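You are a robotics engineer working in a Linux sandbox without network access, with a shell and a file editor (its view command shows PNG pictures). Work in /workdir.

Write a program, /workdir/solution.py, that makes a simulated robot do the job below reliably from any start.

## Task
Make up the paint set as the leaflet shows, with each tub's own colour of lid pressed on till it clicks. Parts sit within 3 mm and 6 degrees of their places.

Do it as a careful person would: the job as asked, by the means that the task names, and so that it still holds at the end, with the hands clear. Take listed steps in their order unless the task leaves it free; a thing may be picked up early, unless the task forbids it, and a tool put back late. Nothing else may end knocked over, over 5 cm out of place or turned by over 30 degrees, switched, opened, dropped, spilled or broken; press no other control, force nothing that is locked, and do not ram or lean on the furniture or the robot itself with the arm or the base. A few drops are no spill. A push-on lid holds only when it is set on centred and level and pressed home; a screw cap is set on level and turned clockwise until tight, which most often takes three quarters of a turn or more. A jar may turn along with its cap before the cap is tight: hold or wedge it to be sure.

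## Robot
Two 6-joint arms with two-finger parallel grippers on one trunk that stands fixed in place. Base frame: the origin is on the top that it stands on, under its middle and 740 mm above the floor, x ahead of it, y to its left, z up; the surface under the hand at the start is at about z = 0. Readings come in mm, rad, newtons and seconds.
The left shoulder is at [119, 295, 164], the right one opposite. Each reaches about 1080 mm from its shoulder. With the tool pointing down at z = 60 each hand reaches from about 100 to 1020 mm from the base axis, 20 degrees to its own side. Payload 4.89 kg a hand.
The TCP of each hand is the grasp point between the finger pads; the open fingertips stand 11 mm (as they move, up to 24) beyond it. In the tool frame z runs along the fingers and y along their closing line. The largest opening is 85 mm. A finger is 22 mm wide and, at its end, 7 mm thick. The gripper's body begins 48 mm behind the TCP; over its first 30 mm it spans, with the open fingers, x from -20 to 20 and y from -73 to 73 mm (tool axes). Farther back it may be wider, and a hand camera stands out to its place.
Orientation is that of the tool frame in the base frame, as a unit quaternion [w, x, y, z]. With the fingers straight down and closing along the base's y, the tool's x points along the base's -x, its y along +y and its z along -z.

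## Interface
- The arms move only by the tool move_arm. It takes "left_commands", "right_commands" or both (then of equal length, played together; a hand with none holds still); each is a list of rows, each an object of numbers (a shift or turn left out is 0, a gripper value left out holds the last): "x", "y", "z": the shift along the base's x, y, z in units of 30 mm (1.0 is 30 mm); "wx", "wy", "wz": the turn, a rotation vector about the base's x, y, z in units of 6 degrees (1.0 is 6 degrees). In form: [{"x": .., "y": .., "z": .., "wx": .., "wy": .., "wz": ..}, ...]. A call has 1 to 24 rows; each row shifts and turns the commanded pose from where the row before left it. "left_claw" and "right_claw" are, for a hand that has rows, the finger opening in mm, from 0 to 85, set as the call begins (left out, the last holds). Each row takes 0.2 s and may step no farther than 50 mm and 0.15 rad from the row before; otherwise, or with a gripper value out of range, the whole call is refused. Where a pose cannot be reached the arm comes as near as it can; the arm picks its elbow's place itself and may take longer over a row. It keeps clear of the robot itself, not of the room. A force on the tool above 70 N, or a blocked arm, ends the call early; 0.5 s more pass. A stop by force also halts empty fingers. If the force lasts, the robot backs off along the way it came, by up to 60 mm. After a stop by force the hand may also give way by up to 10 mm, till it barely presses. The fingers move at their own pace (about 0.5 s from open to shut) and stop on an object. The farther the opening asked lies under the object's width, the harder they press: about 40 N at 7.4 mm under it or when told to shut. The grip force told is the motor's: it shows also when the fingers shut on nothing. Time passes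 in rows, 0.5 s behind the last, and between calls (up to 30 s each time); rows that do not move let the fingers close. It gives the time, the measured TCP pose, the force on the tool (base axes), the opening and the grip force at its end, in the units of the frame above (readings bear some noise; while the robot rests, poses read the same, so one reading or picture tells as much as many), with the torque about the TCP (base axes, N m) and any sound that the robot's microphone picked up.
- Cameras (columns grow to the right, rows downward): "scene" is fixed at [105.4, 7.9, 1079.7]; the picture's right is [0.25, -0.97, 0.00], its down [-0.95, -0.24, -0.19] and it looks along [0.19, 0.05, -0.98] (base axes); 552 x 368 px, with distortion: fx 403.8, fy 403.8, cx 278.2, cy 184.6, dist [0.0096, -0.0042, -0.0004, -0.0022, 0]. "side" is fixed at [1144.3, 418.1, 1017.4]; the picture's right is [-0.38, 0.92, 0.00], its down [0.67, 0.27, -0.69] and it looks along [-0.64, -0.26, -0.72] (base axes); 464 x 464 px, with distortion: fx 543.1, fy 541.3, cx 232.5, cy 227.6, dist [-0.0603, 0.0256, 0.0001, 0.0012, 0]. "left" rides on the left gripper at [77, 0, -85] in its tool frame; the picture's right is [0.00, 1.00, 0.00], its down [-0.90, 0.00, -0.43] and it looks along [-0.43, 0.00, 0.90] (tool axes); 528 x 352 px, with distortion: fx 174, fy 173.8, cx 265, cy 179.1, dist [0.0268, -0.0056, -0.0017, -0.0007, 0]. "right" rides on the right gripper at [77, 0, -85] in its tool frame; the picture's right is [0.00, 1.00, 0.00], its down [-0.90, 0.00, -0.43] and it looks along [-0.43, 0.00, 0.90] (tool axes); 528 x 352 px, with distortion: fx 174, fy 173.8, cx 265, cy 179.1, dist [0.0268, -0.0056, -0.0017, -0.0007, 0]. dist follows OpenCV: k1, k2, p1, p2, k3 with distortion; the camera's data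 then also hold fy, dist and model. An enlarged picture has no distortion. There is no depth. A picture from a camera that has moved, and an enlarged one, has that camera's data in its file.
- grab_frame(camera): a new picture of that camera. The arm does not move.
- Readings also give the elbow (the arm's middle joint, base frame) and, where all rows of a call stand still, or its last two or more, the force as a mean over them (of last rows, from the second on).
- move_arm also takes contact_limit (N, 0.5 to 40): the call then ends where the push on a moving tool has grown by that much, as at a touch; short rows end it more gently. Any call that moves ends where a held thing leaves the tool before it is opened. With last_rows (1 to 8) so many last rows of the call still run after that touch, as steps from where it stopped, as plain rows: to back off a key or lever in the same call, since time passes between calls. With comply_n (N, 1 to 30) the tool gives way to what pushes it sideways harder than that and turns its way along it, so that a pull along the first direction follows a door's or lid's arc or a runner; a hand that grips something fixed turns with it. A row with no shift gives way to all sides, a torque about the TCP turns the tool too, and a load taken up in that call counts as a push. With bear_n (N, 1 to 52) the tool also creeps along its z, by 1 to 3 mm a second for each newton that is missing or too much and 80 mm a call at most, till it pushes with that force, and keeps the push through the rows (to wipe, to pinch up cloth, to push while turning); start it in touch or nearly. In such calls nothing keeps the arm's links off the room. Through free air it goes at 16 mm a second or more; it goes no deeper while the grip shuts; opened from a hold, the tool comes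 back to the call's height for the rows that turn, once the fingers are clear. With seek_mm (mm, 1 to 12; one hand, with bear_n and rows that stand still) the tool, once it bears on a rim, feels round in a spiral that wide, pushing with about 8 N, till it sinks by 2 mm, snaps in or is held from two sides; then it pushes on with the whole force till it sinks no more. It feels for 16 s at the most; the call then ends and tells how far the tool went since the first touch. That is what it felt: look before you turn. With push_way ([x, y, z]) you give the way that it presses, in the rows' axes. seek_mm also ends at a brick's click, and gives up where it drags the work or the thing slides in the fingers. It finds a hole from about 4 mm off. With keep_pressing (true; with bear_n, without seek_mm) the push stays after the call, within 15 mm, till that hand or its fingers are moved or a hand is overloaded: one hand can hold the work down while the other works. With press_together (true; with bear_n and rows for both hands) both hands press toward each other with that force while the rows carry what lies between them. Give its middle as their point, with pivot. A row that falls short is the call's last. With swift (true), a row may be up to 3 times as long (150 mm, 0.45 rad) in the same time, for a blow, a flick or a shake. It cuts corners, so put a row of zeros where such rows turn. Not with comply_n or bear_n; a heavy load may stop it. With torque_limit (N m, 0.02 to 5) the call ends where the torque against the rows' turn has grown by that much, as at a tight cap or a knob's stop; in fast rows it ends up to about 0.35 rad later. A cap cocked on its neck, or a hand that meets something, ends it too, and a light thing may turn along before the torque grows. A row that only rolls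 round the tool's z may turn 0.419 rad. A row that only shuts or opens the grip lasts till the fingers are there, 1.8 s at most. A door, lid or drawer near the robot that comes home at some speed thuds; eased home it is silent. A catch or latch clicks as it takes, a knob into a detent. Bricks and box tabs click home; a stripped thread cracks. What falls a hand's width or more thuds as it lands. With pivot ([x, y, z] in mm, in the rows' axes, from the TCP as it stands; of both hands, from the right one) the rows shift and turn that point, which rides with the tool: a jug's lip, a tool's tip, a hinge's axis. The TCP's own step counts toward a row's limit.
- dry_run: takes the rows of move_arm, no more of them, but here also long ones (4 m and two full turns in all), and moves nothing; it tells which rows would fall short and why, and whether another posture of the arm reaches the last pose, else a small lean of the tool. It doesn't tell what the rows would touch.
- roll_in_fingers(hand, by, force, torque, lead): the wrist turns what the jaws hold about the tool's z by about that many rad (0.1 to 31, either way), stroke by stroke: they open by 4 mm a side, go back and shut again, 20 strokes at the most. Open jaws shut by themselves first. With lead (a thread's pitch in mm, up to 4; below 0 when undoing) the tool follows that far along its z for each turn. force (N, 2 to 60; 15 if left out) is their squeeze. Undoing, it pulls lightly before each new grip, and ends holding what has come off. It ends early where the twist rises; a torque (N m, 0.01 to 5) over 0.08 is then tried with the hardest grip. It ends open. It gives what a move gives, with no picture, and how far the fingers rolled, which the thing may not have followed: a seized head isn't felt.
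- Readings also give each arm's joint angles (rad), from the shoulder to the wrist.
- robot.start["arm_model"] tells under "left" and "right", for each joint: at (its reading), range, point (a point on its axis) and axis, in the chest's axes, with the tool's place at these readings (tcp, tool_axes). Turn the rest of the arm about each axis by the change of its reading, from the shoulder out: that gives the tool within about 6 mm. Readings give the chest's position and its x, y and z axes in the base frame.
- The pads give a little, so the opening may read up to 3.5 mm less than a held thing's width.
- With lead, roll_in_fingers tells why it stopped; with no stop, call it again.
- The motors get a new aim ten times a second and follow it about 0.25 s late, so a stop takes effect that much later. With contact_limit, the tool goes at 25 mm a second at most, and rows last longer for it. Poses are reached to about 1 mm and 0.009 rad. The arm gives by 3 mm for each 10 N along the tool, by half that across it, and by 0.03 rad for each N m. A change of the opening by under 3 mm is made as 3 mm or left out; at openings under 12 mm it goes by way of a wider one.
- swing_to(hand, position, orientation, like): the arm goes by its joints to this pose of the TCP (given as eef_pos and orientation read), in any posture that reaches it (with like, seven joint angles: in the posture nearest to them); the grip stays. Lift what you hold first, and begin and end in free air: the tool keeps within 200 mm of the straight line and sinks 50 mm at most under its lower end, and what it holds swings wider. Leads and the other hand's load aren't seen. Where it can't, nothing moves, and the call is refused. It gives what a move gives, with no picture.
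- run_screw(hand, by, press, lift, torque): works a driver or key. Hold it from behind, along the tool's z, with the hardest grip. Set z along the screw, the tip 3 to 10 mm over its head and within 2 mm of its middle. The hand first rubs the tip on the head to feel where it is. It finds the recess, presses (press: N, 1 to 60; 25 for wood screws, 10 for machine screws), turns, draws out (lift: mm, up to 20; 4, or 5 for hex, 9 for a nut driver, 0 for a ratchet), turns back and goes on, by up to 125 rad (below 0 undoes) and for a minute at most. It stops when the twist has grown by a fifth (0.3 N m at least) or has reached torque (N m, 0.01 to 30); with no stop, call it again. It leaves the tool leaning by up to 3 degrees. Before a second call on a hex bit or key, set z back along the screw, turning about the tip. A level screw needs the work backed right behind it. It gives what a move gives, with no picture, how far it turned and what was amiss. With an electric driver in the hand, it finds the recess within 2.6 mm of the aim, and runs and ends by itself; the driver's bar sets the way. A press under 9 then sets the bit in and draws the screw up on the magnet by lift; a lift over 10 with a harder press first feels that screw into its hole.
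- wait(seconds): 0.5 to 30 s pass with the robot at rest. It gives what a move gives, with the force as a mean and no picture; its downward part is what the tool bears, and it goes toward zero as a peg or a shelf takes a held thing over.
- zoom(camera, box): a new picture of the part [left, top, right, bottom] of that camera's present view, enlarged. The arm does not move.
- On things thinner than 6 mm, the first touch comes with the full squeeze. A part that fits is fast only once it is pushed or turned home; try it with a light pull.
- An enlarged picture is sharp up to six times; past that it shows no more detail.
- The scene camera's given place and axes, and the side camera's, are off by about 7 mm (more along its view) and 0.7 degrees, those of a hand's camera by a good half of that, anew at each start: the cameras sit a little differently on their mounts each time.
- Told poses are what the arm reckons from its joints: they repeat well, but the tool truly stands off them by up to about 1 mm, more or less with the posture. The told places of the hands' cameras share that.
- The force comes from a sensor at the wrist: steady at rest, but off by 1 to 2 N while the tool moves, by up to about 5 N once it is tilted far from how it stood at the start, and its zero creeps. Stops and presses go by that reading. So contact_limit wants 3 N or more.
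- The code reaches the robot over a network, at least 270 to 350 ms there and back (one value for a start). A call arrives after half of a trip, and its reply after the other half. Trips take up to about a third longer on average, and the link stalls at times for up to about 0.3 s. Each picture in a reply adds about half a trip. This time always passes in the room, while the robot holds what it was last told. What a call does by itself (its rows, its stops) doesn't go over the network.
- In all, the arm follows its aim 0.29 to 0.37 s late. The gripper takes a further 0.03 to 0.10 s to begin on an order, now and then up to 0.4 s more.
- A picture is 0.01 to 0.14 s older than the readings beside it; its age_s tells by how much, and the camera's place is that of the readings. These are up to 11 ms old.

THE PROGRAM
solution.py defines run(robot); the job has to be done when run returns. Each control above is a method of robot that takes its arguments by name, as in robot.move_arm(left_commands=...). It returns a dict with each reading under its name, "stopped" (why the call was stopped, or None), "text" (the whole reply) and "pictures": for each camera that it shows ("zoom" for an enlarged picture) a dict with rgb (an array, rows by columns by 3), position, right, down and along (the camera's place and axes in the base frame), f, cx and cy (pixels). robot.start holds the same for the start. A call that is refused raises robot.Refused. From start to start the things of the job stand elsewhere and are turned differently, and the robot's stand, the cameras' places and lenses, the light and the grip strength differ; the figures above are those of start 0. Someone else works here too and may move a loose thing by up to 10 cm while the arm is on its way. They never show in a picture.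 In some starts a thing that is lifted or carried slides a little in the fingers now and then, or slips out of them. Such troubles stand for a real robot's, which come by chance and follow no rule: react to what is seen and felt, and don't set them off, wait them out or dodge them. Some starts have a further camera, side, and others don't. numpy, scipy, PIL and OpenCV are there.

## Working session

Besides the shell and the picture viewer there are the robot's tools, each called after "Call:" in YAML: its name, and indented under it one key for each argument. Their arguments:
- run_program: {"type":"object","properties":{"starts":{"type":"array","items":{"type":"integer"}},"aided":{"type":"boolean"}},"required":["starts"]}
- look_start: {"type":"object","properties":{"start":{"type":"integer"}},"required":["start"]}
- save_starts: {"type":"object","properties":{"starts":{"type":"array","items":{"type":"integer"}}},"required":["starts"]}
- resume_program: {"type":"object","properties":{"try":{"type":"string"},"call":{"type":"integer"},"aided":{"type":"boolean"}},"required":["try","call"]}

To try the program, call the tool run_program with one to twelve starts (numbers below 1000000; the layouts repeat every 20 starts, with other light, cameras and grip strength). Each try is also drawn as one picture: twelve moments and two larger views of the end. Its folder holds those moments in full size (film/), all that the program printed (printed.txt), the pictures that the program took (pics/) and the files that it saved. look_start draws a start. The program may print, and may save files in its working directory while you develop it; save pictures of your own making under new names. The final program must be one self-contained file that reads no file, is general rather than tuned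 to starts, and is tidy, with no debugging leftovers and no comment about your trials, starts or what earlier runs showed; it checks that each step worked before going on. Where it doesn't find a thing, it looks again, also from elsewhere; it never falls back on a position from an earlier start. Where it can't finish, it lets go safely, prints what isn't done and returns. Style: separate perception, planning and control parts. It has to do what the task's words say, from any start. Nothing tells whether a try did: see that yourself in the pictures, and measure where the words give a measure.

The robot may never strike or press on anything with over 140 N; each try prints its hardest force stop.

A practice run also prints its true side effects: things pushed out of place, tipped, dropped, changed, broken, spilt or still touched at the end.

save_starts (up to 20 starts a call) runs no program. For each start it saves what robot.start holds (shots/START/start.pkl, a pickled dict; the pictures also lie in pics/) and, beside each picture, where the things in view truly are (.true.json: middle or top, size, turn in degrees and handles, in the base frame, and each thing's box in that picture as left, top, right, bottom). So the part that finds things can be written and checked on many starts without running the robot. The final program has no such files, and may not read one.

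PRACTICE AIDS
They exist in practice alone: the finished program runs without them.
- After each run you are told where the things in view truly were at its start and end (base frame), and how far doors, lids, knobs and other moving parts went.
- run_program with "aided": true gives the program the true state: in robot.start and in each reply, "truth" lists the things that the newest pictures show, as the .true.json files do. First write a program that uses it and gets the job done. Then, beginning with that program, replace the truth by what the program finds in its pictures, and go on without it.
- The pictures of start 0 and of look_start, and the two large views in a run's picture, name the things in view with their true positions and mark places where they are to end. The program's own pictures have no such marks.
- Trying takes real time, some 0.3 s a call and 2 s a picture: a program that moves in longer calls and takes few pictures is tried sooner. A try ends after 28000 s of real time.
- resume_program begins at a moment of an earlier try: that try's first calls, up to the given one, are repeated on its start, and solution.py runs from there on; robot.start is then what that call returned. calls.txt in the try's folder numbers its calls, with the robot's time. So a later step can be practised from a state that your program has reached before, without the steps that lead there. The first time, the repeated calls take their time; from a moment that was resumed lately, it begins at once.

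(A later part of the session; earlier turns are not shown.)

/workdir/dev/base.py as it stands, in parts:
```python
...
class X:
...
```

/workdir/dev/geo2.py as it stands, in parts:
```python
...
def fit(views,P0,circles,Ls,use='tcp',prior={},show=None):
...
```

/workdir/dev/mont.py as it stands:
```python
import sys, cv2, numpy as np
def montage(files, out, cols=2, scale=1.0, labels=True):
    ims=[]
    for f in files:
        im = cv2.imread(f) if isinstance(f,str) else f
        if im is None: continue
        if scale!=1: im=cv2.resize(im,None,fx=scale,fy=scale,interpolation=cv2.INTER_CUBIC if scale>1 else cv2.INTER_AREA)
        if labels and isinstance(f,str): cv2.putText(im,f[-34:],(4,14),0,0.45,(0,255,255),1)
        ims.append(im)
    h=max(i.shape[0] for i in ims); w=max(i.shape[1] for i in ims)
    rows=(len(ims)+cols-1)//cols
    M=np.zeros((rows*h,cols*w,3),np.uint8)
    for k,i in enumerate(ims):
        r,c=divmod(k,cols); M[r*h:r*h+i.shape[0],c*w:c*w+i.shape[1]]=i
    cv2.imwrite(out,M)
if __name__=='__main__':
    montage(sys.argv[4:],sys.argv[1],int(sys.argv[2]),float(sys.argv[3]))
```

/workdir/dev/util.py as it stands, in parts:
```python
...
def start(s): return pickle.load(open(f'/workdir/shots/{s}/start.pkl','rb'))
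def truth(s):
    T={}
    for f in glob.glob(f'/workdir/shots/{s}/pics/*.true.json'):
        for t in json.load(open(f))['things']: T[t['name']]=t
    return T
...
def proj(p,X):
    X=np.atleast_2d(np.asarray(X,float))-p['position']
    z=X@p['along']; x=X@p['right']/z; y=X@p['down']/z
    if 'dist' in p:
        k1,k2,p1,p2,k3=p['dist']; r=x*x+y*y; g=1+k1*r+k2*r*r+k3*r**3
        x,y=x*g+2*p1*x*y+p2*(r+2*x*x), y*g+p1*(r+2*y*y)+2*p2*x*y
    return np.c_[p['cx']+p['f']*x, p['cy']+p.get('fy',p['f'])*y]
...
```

View /workdir/tmp/m1.png

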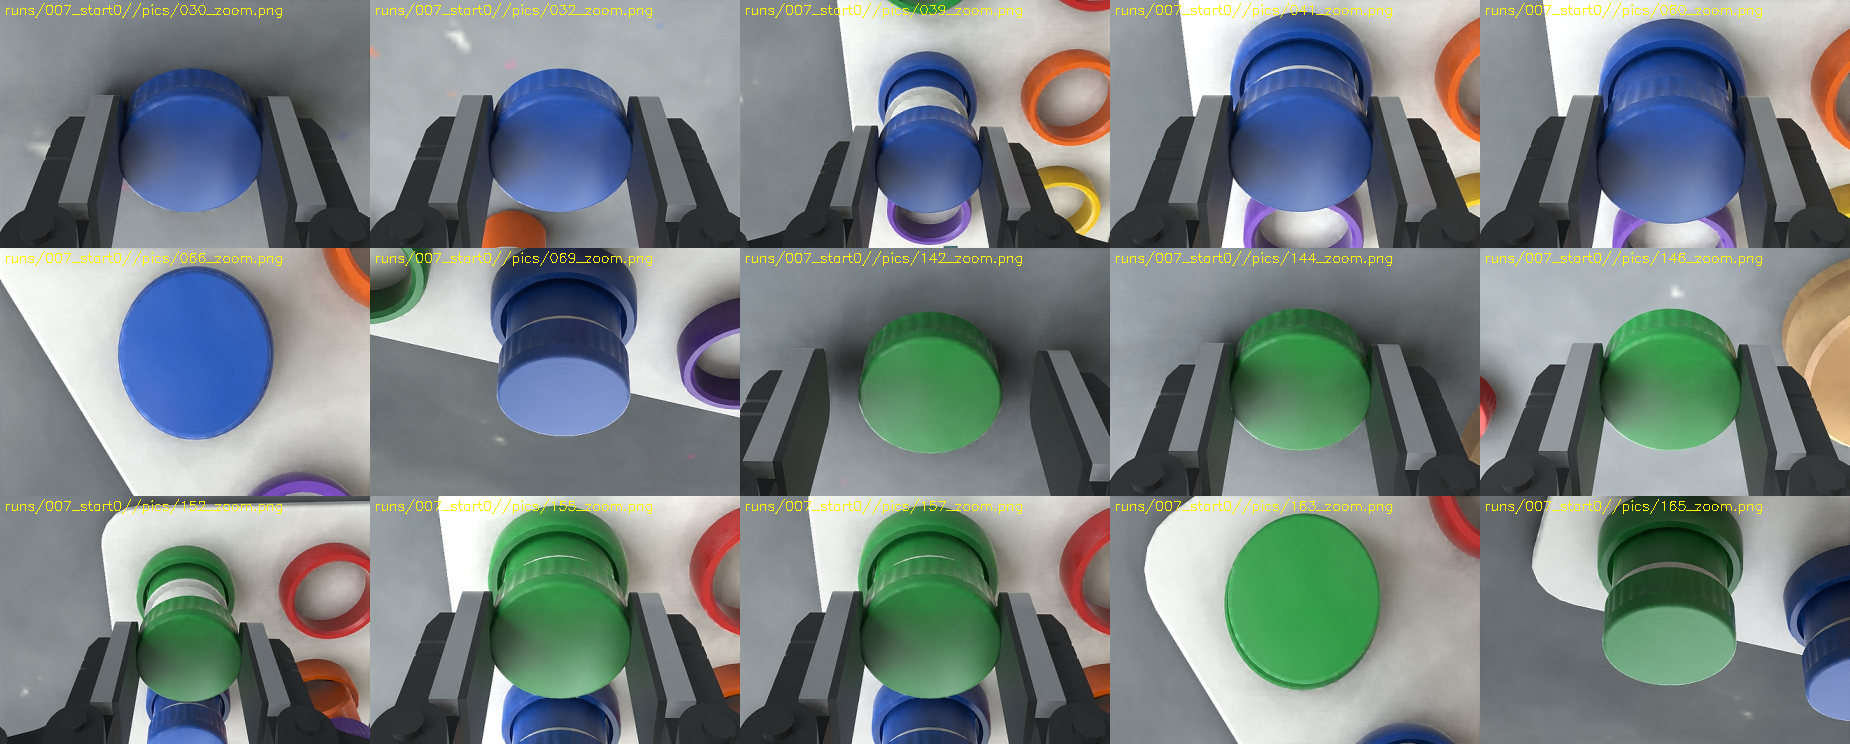

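```bash
cd /workdir && R=runs/007_start0; ls $R/film; awk '$2>93 && $2<110' $R/calls.txt; python3 dev/mont.py tmp/m1.png 4 0.8 $(ls $R/pics/*zoom.png | tail -n +10 | head -9 | sed -n '1p;5p;8,9p')
```

```text
00_0s.png
01_19s.png
02_40s.png
03_57s.png
04_73s.png
05_94s.png
06_114s.png
07_134s.png
08_156s.png
09_181s.png
10_196s.png
11_214s.png
64 94.4 s move_arm
65 95.8 s move_arm
66 96.1 s zoom
67 98.4 s move_arm
68 99.3 s move_arm
69 101.4 s move_arm
70 102.9 s move_arm
71 104.2 s move_arm
72 106.3 s move_arm
73 107.7 s move_arm
```

View /workdir/tmp/m1.png

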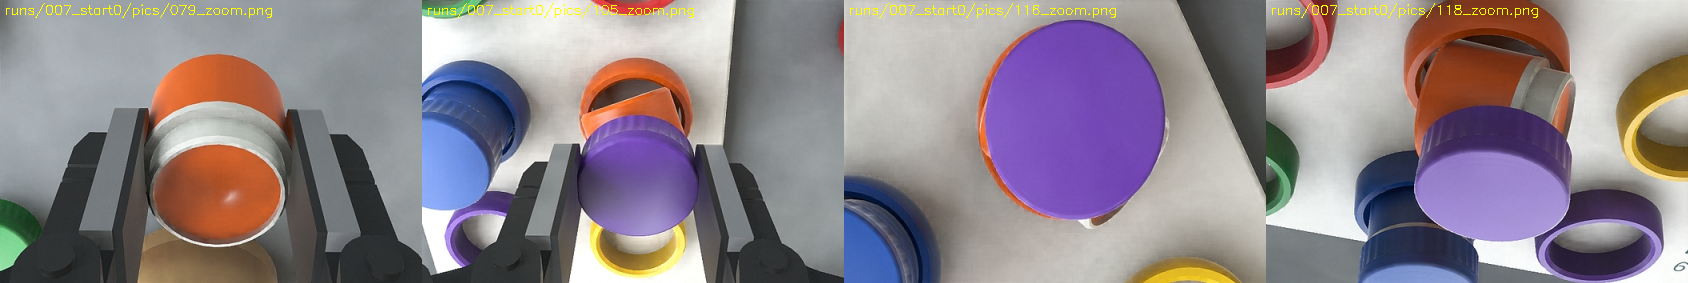

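```bash
cd /workdir
cat > dev/geo4.py <<'EOF'
import geo2
from geo2 import *
L=pickle.load(open('/workdir/runs/006_start0/log.pkl','rb'))
L7=pickle.load(open('/workdir/runs/007_start0/log.pkl','rb'))
m=dict(m0=-3.17,m1=-1.73,m2=7.81,m3=.05,m4=.05,m5=-.4); pri={k:(v,0.01) for k,v in m.items()}
V=[l for l in L if l['tag'] in('yellow paint tub',)]
def tub(d,l):
    c=np.array([d['x'],d['y'],0])
    return [(c+[0,0,d['z0']],d['r0'],lambda f:f>0.2,'sm',0),(c+[0,0,d['z1']],d['r1'],lambda f:f>0.15,'ch',1),(c+[0,0,d['z2']],d['r2'],lambda f:(f>-0.1)&(f<0.05),'sm',0),
            (c+[0,0,d['z3']],d['r3'],lambda f:f<-0.2,'sm',0),(c+[0,0,d['z4']],d['r4'],lambda f:f>-0.1,'ch',-1),(c+[0,0,d['z5']],d['r5'],lambda f:f<-0.15,'ch',-1)]
P=dict(x=442,y=306.5,z0=0.7,r0=15.2,z1=20,r1=15.5,z2=23,r2=15.5,z3=29.8,r3=13.2,z4=29.5,r4=11.5,z5=28,r5=11.5,**m)
P=fit(V,P,tub,[1.5,1,.7,.5],prior=dict(pri,z2=(23,2)),show=slice(0,6)); os.rename('/workdir/tmp/m1.png','/workdir/tmp/m2.png')
V=[l for l in L if l['tag'] in('blue tub lid',)]
def lid(d,l):
    c=np.array([d['x'],d['y'],0])
    return [(c+[0,0,d['z0']],d['r0'],lambda f:f>0.2,'ch',-1),(c+[0,0,d['z1']],d['r1'],lambda f:f<0.0,'ch',-1)]
P=dict(x=266,y=-15.5,z0=0.3,r0=17,z1=11.5,r1=16.8,**m)
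P=fit(V,P,lid,[1.5,1,.7,.5],prior=pri,show=slice(0,6))
montage(['/workdir/tmp/m2.png','/workdir/tmp/m1.png'],'/workdir/tmp/m1.png',1,0.9,False)
EOF
cd dev && python3 geo4.py | sed 's/np.float64//g'
```

```text
tcp n 739 med 0.048 {'x': (442.43), 'y': (306.88), 'z0': (1.34), 'r0': (15.49), 'z1': (21.24), 'r1': (15.59), 'z2': (22.9), 'r2': (15.66), 'z3': (29.83), 'r3': (13.35), 'z4': (30.29), 'r4': (12.08), 'z5': (28.83), 'r5': (12.25), 'm0': (-3.17), 'm1': (-1.73), 'm2': (7.05), 'm3': (0.14), 'm4': (0.08), 'm5': (-0.3)}
 per view [0.04, 0.04, 0.04, 0.1, 0.03]
tcp n 339 med 0.033 {'x': (265.79), 'y': (-15.12), 'z0': (0.2), 'r0': (17.07), 'z1': (11.69), 'r1': (16.87), 'm0': (-3.17), 'm1': (-1.73), 'm2': (7.81), 'm3': (0.06), 'm4': (0.03), 'm5': (-0.39)}
 per view [0.03, 0.02, 0.05, 0.04, 0.04]
```

View /workdir/tmp/m1.png

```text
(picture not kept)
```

```bash
cd /workdir && cat > dev/col1.py <<'EOF'
from util import *
import collections
S=list(range(10))+list(range(20,30))+list(range(40,50))
res=collections.defaultdict(list); gains=[]
for s in S:
    d=start(s); T=truth(s)
    print(s,list(d['pictures']),d['pictures']['scene']['position'],d['left_eef_pos'],[T[k]['centre'][:2] for k in ('paint holder','red paint tub') if k in T],end=' ')
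    for c,p in d['pictures'].items():
        if c=='side': continue
        g=np.mgrid[150:560:15,-330:500:15].reshape(2,-1).T; uv=proj(p,np.c_[g,0*g[:,0]]); H,W=p['rgb'].shape[:2]
        ok=(uv[:,0]>0)&(uv[:,0]<W-1)&(uv[:,1]>0)&(uv[:,1]<H-1); px=p['rgb'][uv[ok,1].astype(int),uv[ok,0].astype(int)].astype(float)
        tab=np.median(px,0); gain=np.median(px/px.mean(1,keepdims=True).clip(1),0); print(c[0],tab.astype(int),end='')
        for t in json.load(open(f'/workdir/shots/{s}/pics/000_{c}.true.json'))['things']:
            if 'tub' not in t['name'] and 'block' not in t['name'] or 'thick' in t['name']: continue
            P=np.array(t['centre']); P[2]=t['foot_top_z'][1]; u=proj(p,P)[0].round().astype(int)
            if not(6<u[0]<W-6 and 6<u[1]<H-6): continue
            patch=cv2.blur(p['rgb'].astype(np.float32),(3,3))[u[1]-5:u[1]+6,u[0]-5:u[0]+6].reshape(-1,3)/gain
            a=patch[:,0]-(patch[:,1]+patch[:,2])/2; b=(patch[:,1]-patch[:,2])*.866; ch=np.hypot(a,b); k=np.argsort(-ch)[:6]
            res[t['name']].append((np.degrees(np.arctan2(b[k].mean(),a[k].mean())),(ch[k]/patch[k].max(1)).mean(),patch[k].max(1).mean()/tab.mean()))
    if s>=10: print()
    else: print()
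for n,v in sorted(res.items()):
    v=np.array(v); print(n,len(v),'hue',np.percentile(v[:,0],[0,3,50,97,100]).round(),'sat',np.percentile(v[:,1],[0,3,50,100]).round(2),'val',np.percentile(v[:,2],[3,50,97]).round(2))
EOF
cd dev; python3 col1.py | sed -E "s/'scene', 'right', 'left'//" | cut -c1-210
```

```text
0 [, 'side'] [ 105.4    7.9 1079.7] [487.5, 473.6, 267.8] [[357.0, 199.0], [303.0, 316.0]] s [108 110 106]r [85 86 86]l [103 108 110]
1 [, 'side'] [  49.9  356.9 1012.2] [482.5, 398.2, 340.4] [[188.0, 152.0], [444.0, 269.0]] s [ 98 100  99]r [78 82 82]l [74 77 79]
2 [, 'side'] [  82.    23.5 1099. ] [632.7, 304.6, 278.3] [[360.0, 0.0], [382.0, 240.0]] s [ 96  98 102]r [101 104 109]l [82 82 84]
3 [, 'side'] [  85.6    2.9 1066.8] [642.1, 408.9, 254.9] [[235.0, 129.0], [423.0, 220.0]] s [118 123 129]r [ 94  98 104]l [83 87 91]
4 [, 'side'] [ 223.1  -83.3 1152.9] [585.9, 445.5, 321.2] [[233.0, 69.0], [228.0, -115.0]] s [94 96 95]r [77 80 80]l [80 81 81]
5 [, 'side'] [ 135.5 -109.  1063.8] [676.2, 252.3, 256.8] [[199.0, 65.0], [422.0, 65.0]] s [99 96 90]r [102 101  97]l [ 67 110 136]
6 [, 'side'] [ 155.1  -14.8 1053.8] [548.3, 117.6, 303.1] [[276.0, -107.0], [132.0, 186.0]] s [89 93 94]r [96 95 89]l [81 84 81]
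7 [, 'side'] [ -26.4   -6.7 1046.5] [479.2, 419.0, 315.6] [[322.0, 60.0], [316.0, 258.0]] s [100 103 101]r [119 116 114]l [107 109 108]
8 [, 'side'] [  31.7  125.7 1114.7] [424.7, 488.6, 311.5] [[259.0, 94.0], [144.0, 81.0]] s [101  99  95]r [ 93 104 110]l [97 98 96]
9 [, 'side'] [ -39.9   20.2 1025.2] [522.7, 203.8, 335.2] [[221.0, 45.0], [215.0, 349.0]] s [106 105 103]r [106 119 123]l [104 106 104]
20 [, 'side'] [ 417.1  176.9 1152.8] [568.2, 569.6, 300.3] [[357.0, 199.0], [303.0, 315.0]] s [87 91 93]r [88 93 98]l [95 93 94]
21 [, 'side'] [ 294.7   35.2 1094.9] [615.1, 427.1, 258.3] [[188.0, 152.0], [444.0, 269.0]] s [100 107 110]r [110 115 118]l [80 83 85]
22 [, 'side'] [  21.  -154.1 1038.2] [692.8, 347.4, 263.3] [[360.0, 0.0], [382.0, 240.0]] s [82 87 93]r [ 98 103 106]l [77 85 90]
23 [, 'side'] [ 188.6   90.  1071.5] [541.6, 465.0, 247.0] [[235.0, 129.0], [423.0, 220.0]] s [107 109 111]r [82 85 88]l [101 104 106]
24 [, 'side'] [-97.7   1.4 833.1] [636.8, 497.7, 305.9] [[233.0, 69.0], [228.0, -115.0]] s [112 116 121]r [113 119 124]l [114 124 123]
25 [, 'side'] [ -18.6    0.4 1017.5] [562.0, 243.0, 262.5] [[199.0, 65.0], [422.0, 65.0]] s [ 95  97 101]r [96 93 90]l [87 90 92]
26 [, 'side'] [ 182.   -70.3 1010.2] [659.2, 96.7, 292.7] [[276.0, -107.0], [132.0, 186.0]] s [89 91 95]r [89 91 94]l [85 87 90]
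27 [, 'side'] [-108.6   67.9 1076.3] [591.9, 448.3, 257.8] [[322.0, 60.0], [316.0, 257.0]] s [105 109 109]r [89 93 91]l [91 91 88]
28 [, 'side'] [ -32.3  -78.8 1107.7] [462.8, 517.8, 251.3] [[259.0, 94.0], [144.0, 81.0]] s [ 92 105 112]r [101 105 106]l [79 85 89]
29 [, 'side'] [-101.2    4.5  830.7] [583.9, 299.8, 311.1] [[222.0, 45.0], [215.0, 348.0]] s [105 104 105]r [121 122 127]l [133 130 123]
40 [, 'side'] [ 121.9   -7.5 1122.1] [570.1, 520.7, 249.7] [[357.0, 199.0], [303.0, 315.0]] s [85 86 88]r [107 109 110]l [90 94 98]
41 [, 'side'] [  -6.9  256.5 1022.2] [473.1, 379.9, 286.5] [[188.0, 152.0], [444.0, 269.0]] s [101 106 111]r [ 99 101 106]l [101 108 116]
42 [, 'side'] [-36.   22.5 997.5] [594.0, 179.6, 255.5] [[360.0, 0.0], [382.0, 240.0]] s [79 82 83]r [105 105  98]l [72 76 77]
43 [, 'side'] [  79.6   -2.9 1114.2] [574.7, 535.5, 344.6] [[235.0, 129.0], [423.0, 220.0]] s [ 96 103 105]r [111 116 119]l [85 91 93]
44 [, 'side'] [ 259.5  -68.9 1117.3] [515.3, 434.5, 295.3] [[233.0, 69.0], [228.0, -115.0]] s [93 91 83]r [100  99  93]l [104 105 100]
45 [, 'side'] [ 144.7  -56.3 1074.7] [580.5, 181.6, 249.5] [[199.0, 65.0], [422.0, 65.0]] s [79 81 82]r [83 84 81]l [88 88 85]
46 [, 'side'] [  84.1  -45.7 1060.2] [533.0, 175.3, 266.8] [[276.0, -107.0], [132.0, 186.0]] s [105 105 106]r [118 119 114]l [ 99 102 105]
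47 [, 'side'] [ -93.1   -9.1 1035.4] [498.9, 447.0, 270.6] [[322.0, 60.0], [316.0, 257.0]] s [100  98  98]r [90 90 88]l [92 90 87]
48 [, 'side'] [ -71.3   42.  1102.8] [381.4, 552.4, 335.5] [[259.0, 94.0], [144.0, 81.0]] s [71 74 78]r [84 89 92]l [83 84 86]
49 [, 'side'] [ -25.   -42.5 1079.8] [680.6, 339.8, 285.2] [[222.0, 45.0], [215.0, 348.0]] s [88 86 86]r [109 108 105]l [114 108 100]
blue paint tub 66 hue [-174. -139. -137. -133. -132.] sat [0.07 0.35 0.62 0.69] val [0.96 1.23 1.6 ]
blue tub lid 42 hue [-149. -142. -136. -134. -119.] sat [0.01 0.06 0.55 0.65] val [1.11 1.53 1.77]
brush block 58 hue [28. 29. 33. 37. 37.] sat [0.4  0.41 0.49 0.6 ] val [1.02 1.47 1.96]
green paint tub 51 hue [-15.  32. 128. 133. 180.] sat [0.03 0.13 0.58 0.78] val [0.89 1.06 1.75]
green tub lid 47 hue [127. 127. 128. 130. 131.] sat [0.32 0.33 0.49 0.6 ] val [0.97 1.29 1.62]
orange paint tub 51 hue [  9.  12.  18.  75. 172.] sat [0.02 0.48 0.76 0.82] val [1.34 1.86 2.24]
orange tub lid 53 hue [-96. -35.  17.  20. 150.] sat [0.02 0.5  0.7  0.8 ] val [1.03 2.19 2.56]
purple paint tub 52 hue [-158. -158.  -93.  -42.   31.] sat [0.02 0.02 0.5  0.56] val [1.05 1.28 2.25]
purple tub lid 41 hue [-148. -114.  -95.    6.   49.] sat [0.02 0.09 0.45 0.53] val [0.94 1.54 1.83]
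red paint tub 47 hue [-114.   -1.    1.    2.  104.] sat [0.03 0.41 0.76 0.81] val [0.82 1.52 1.8 ]
red tub lid 54 hue [-138.   -1.    0.    1.    1.] sat [0.01 0.52 0.69 0.8 ] val [1.35 1.73 2.07]
yellow paint tub 57 hue [-157. -146.   46.   47.   49.] sat [0.03 0.06 0.77 0.9 ] val [1.05 1.89 2.15]
yellow tub lid 43 hue [-163. -148.   45.   47.   47.] sat [0.01 0.02 0.69 0.87] val [1.08 2.14 2.47]
```

```bash
cd /workdir && cat > dev/room.py <<'EOF'
from util import *
from mont import montage
ims=[]
for s,cs in ((4,['side']),(6,['right','side']),(2,['right','side'])):
  d=start(s)
  for c in cs:
    p=d['pictures'][c]
    xs=np.arange(1500,-2000,-10.); ys=np.arange(1500,-2000,-10.); X,Y=np.meshgrid(xs,ys,indexing='ij')
    P=np.c_[X.ravel(),Y.ravel(),np.full(X.size,-740.)]; uv=proj(dict((k,v) for k,v in p.items() if k!='dist'),P); bad=(P-p['position'])@p['along']<50; uv[bad]=-9
    im=cv2.remap(p['rgb'][:,:,::-1].copy(),uv[:,0].reshape(X.shape).astype(np.float32),uv[:,1].reshape(X.shape).astype(np.float32),1)
    for v in range(0,350,50): im[v,::3]=(0,255,255); im[::3,v]=(0,255,255)
    cv2.circle(im,(150,150),4,(0,0,255),-1); cv2.putText(im,f'{s} {c}',(5,20),0,.6,(0,0,255),2)
    ims.append(im)
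montage(ims,'/workdir/tmp/m1.png',5)
EOF
cd dev; python3 room.py
```

```text
(no output)
```

View /workdir/tmp/m1.png

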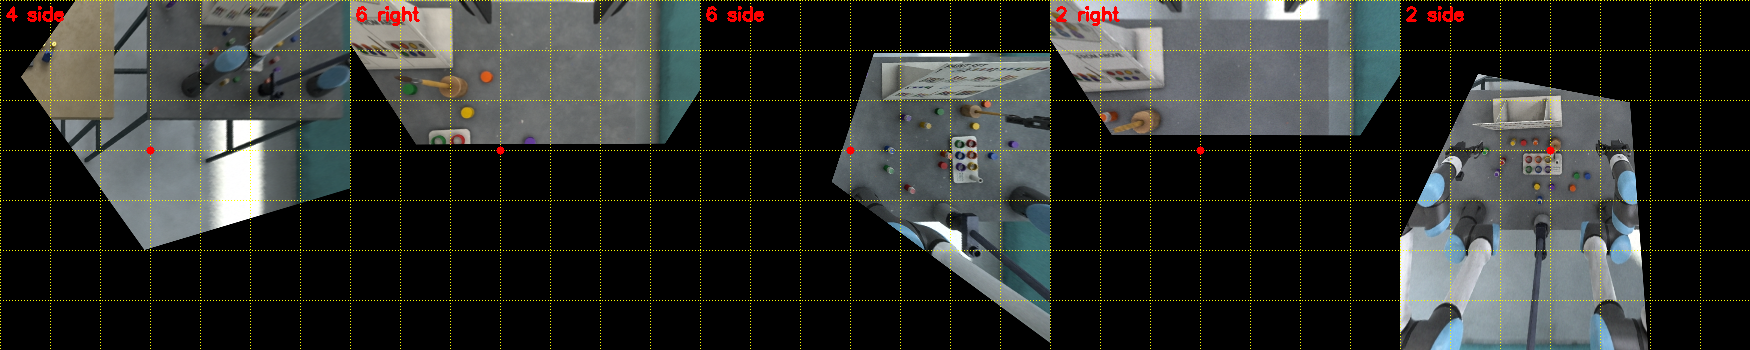

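```bash
cd /workdir && cat > dev/ov1.py <<'EOF'
from util import *
from mont import montage
from scipy.spatial.transform import Rotation as Rot
def Rq(q): return Rot.from_quat([q[1],q[2],q[3],q[0]]).as_matrix()
L=pickle.load(open('/workdir/runs/004_start0/log.pkl','rb'))
ims=[]
for l in [l for l in L if l['tag']=='grip']:
    p=l['pic']; st=l['state']; R=Rq(st['left_orientation']); t=np.array(st['left_eef_pos']); S=1.5
    im=cv2.resize(p['rgb'][:,:,::-1],None,fx=S,fy=S,interpolation=cv2.INTER_CUBIC); im=(255*(im/255.)**.6).astype(np.uint8)
    g=st['left_finger_gap']; e=23.2 if g<40 else 11
    ref=proj(p,t+R@[0,0,e])[0]
    def line(a,b,col=(0,255,255)):
        u=(proj(p,[t+R@a,t+R@b]))*S; cv2.line(im,tuple(u[0].astype(int)),tuple(u[1].astype(int)),col,1)
    side=len(ims)==1
    for z in range(-140,21,20):
        line([-100,0,z] if side else [0,-80,z],[100,0,z] if side else [0,80,z],(0,0,255) if z==0 else (0,255,255))
    for v in range(-100 if side else -80,101 if side else 81,20):
        line([v,0,-140] if side else [0,v,-140],[v,0,20] if side else [0,v,20],(0,0,255) if v==0 else (0,255,255))
    ims.append(im[150:,40:620])
montage(ims,'/workdir/tmp/m2.png',3)
ims=[]
for s,c in [(6,'side'),(8,'side'),(5,'left'),(4,'side'),(9,'scene'),(29,'side')]:
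    p=start(s)['pictures'][c]; T=truth(s)['leaflet']; S=1.2 if s!=4 else 2.5
    im=cv2.resize(p['rgb'][:,:,::-1],None,fx=S,fy=S,interpolation=cv2.INTER_CUBIC)
    R=Rot.from_euler('z',T['yaw']+90,degrees=True).as_matrix(); t=np.array(T['centre'])*[1,1,0]
    def line(a,b,col=(0,0,255),loc=True):
        P=np.linspace(a,b,12); u=proj(p,P@R.T+t if loc else P)*S; cv2.polylines(im,[u.astype(np.int32)],False,col,1)
    for y in (-210,210):
        line([-96,y,3],[56,y,265]); line([-96,y,0],[96,y,0])
    line([-96,-210,3],[-96,210,3]); line([56,-210,265],[56,210,265])
    line([0,0,100],[-200,0,900],(0,255,0),False)
    ims.append(im if s!=4 else im[150:700,250:850])
montage(ims,'/workdir/tmp/m1.png',3)
EOF
cd dev; python3 ov1.py
```

```text
(no output)
```

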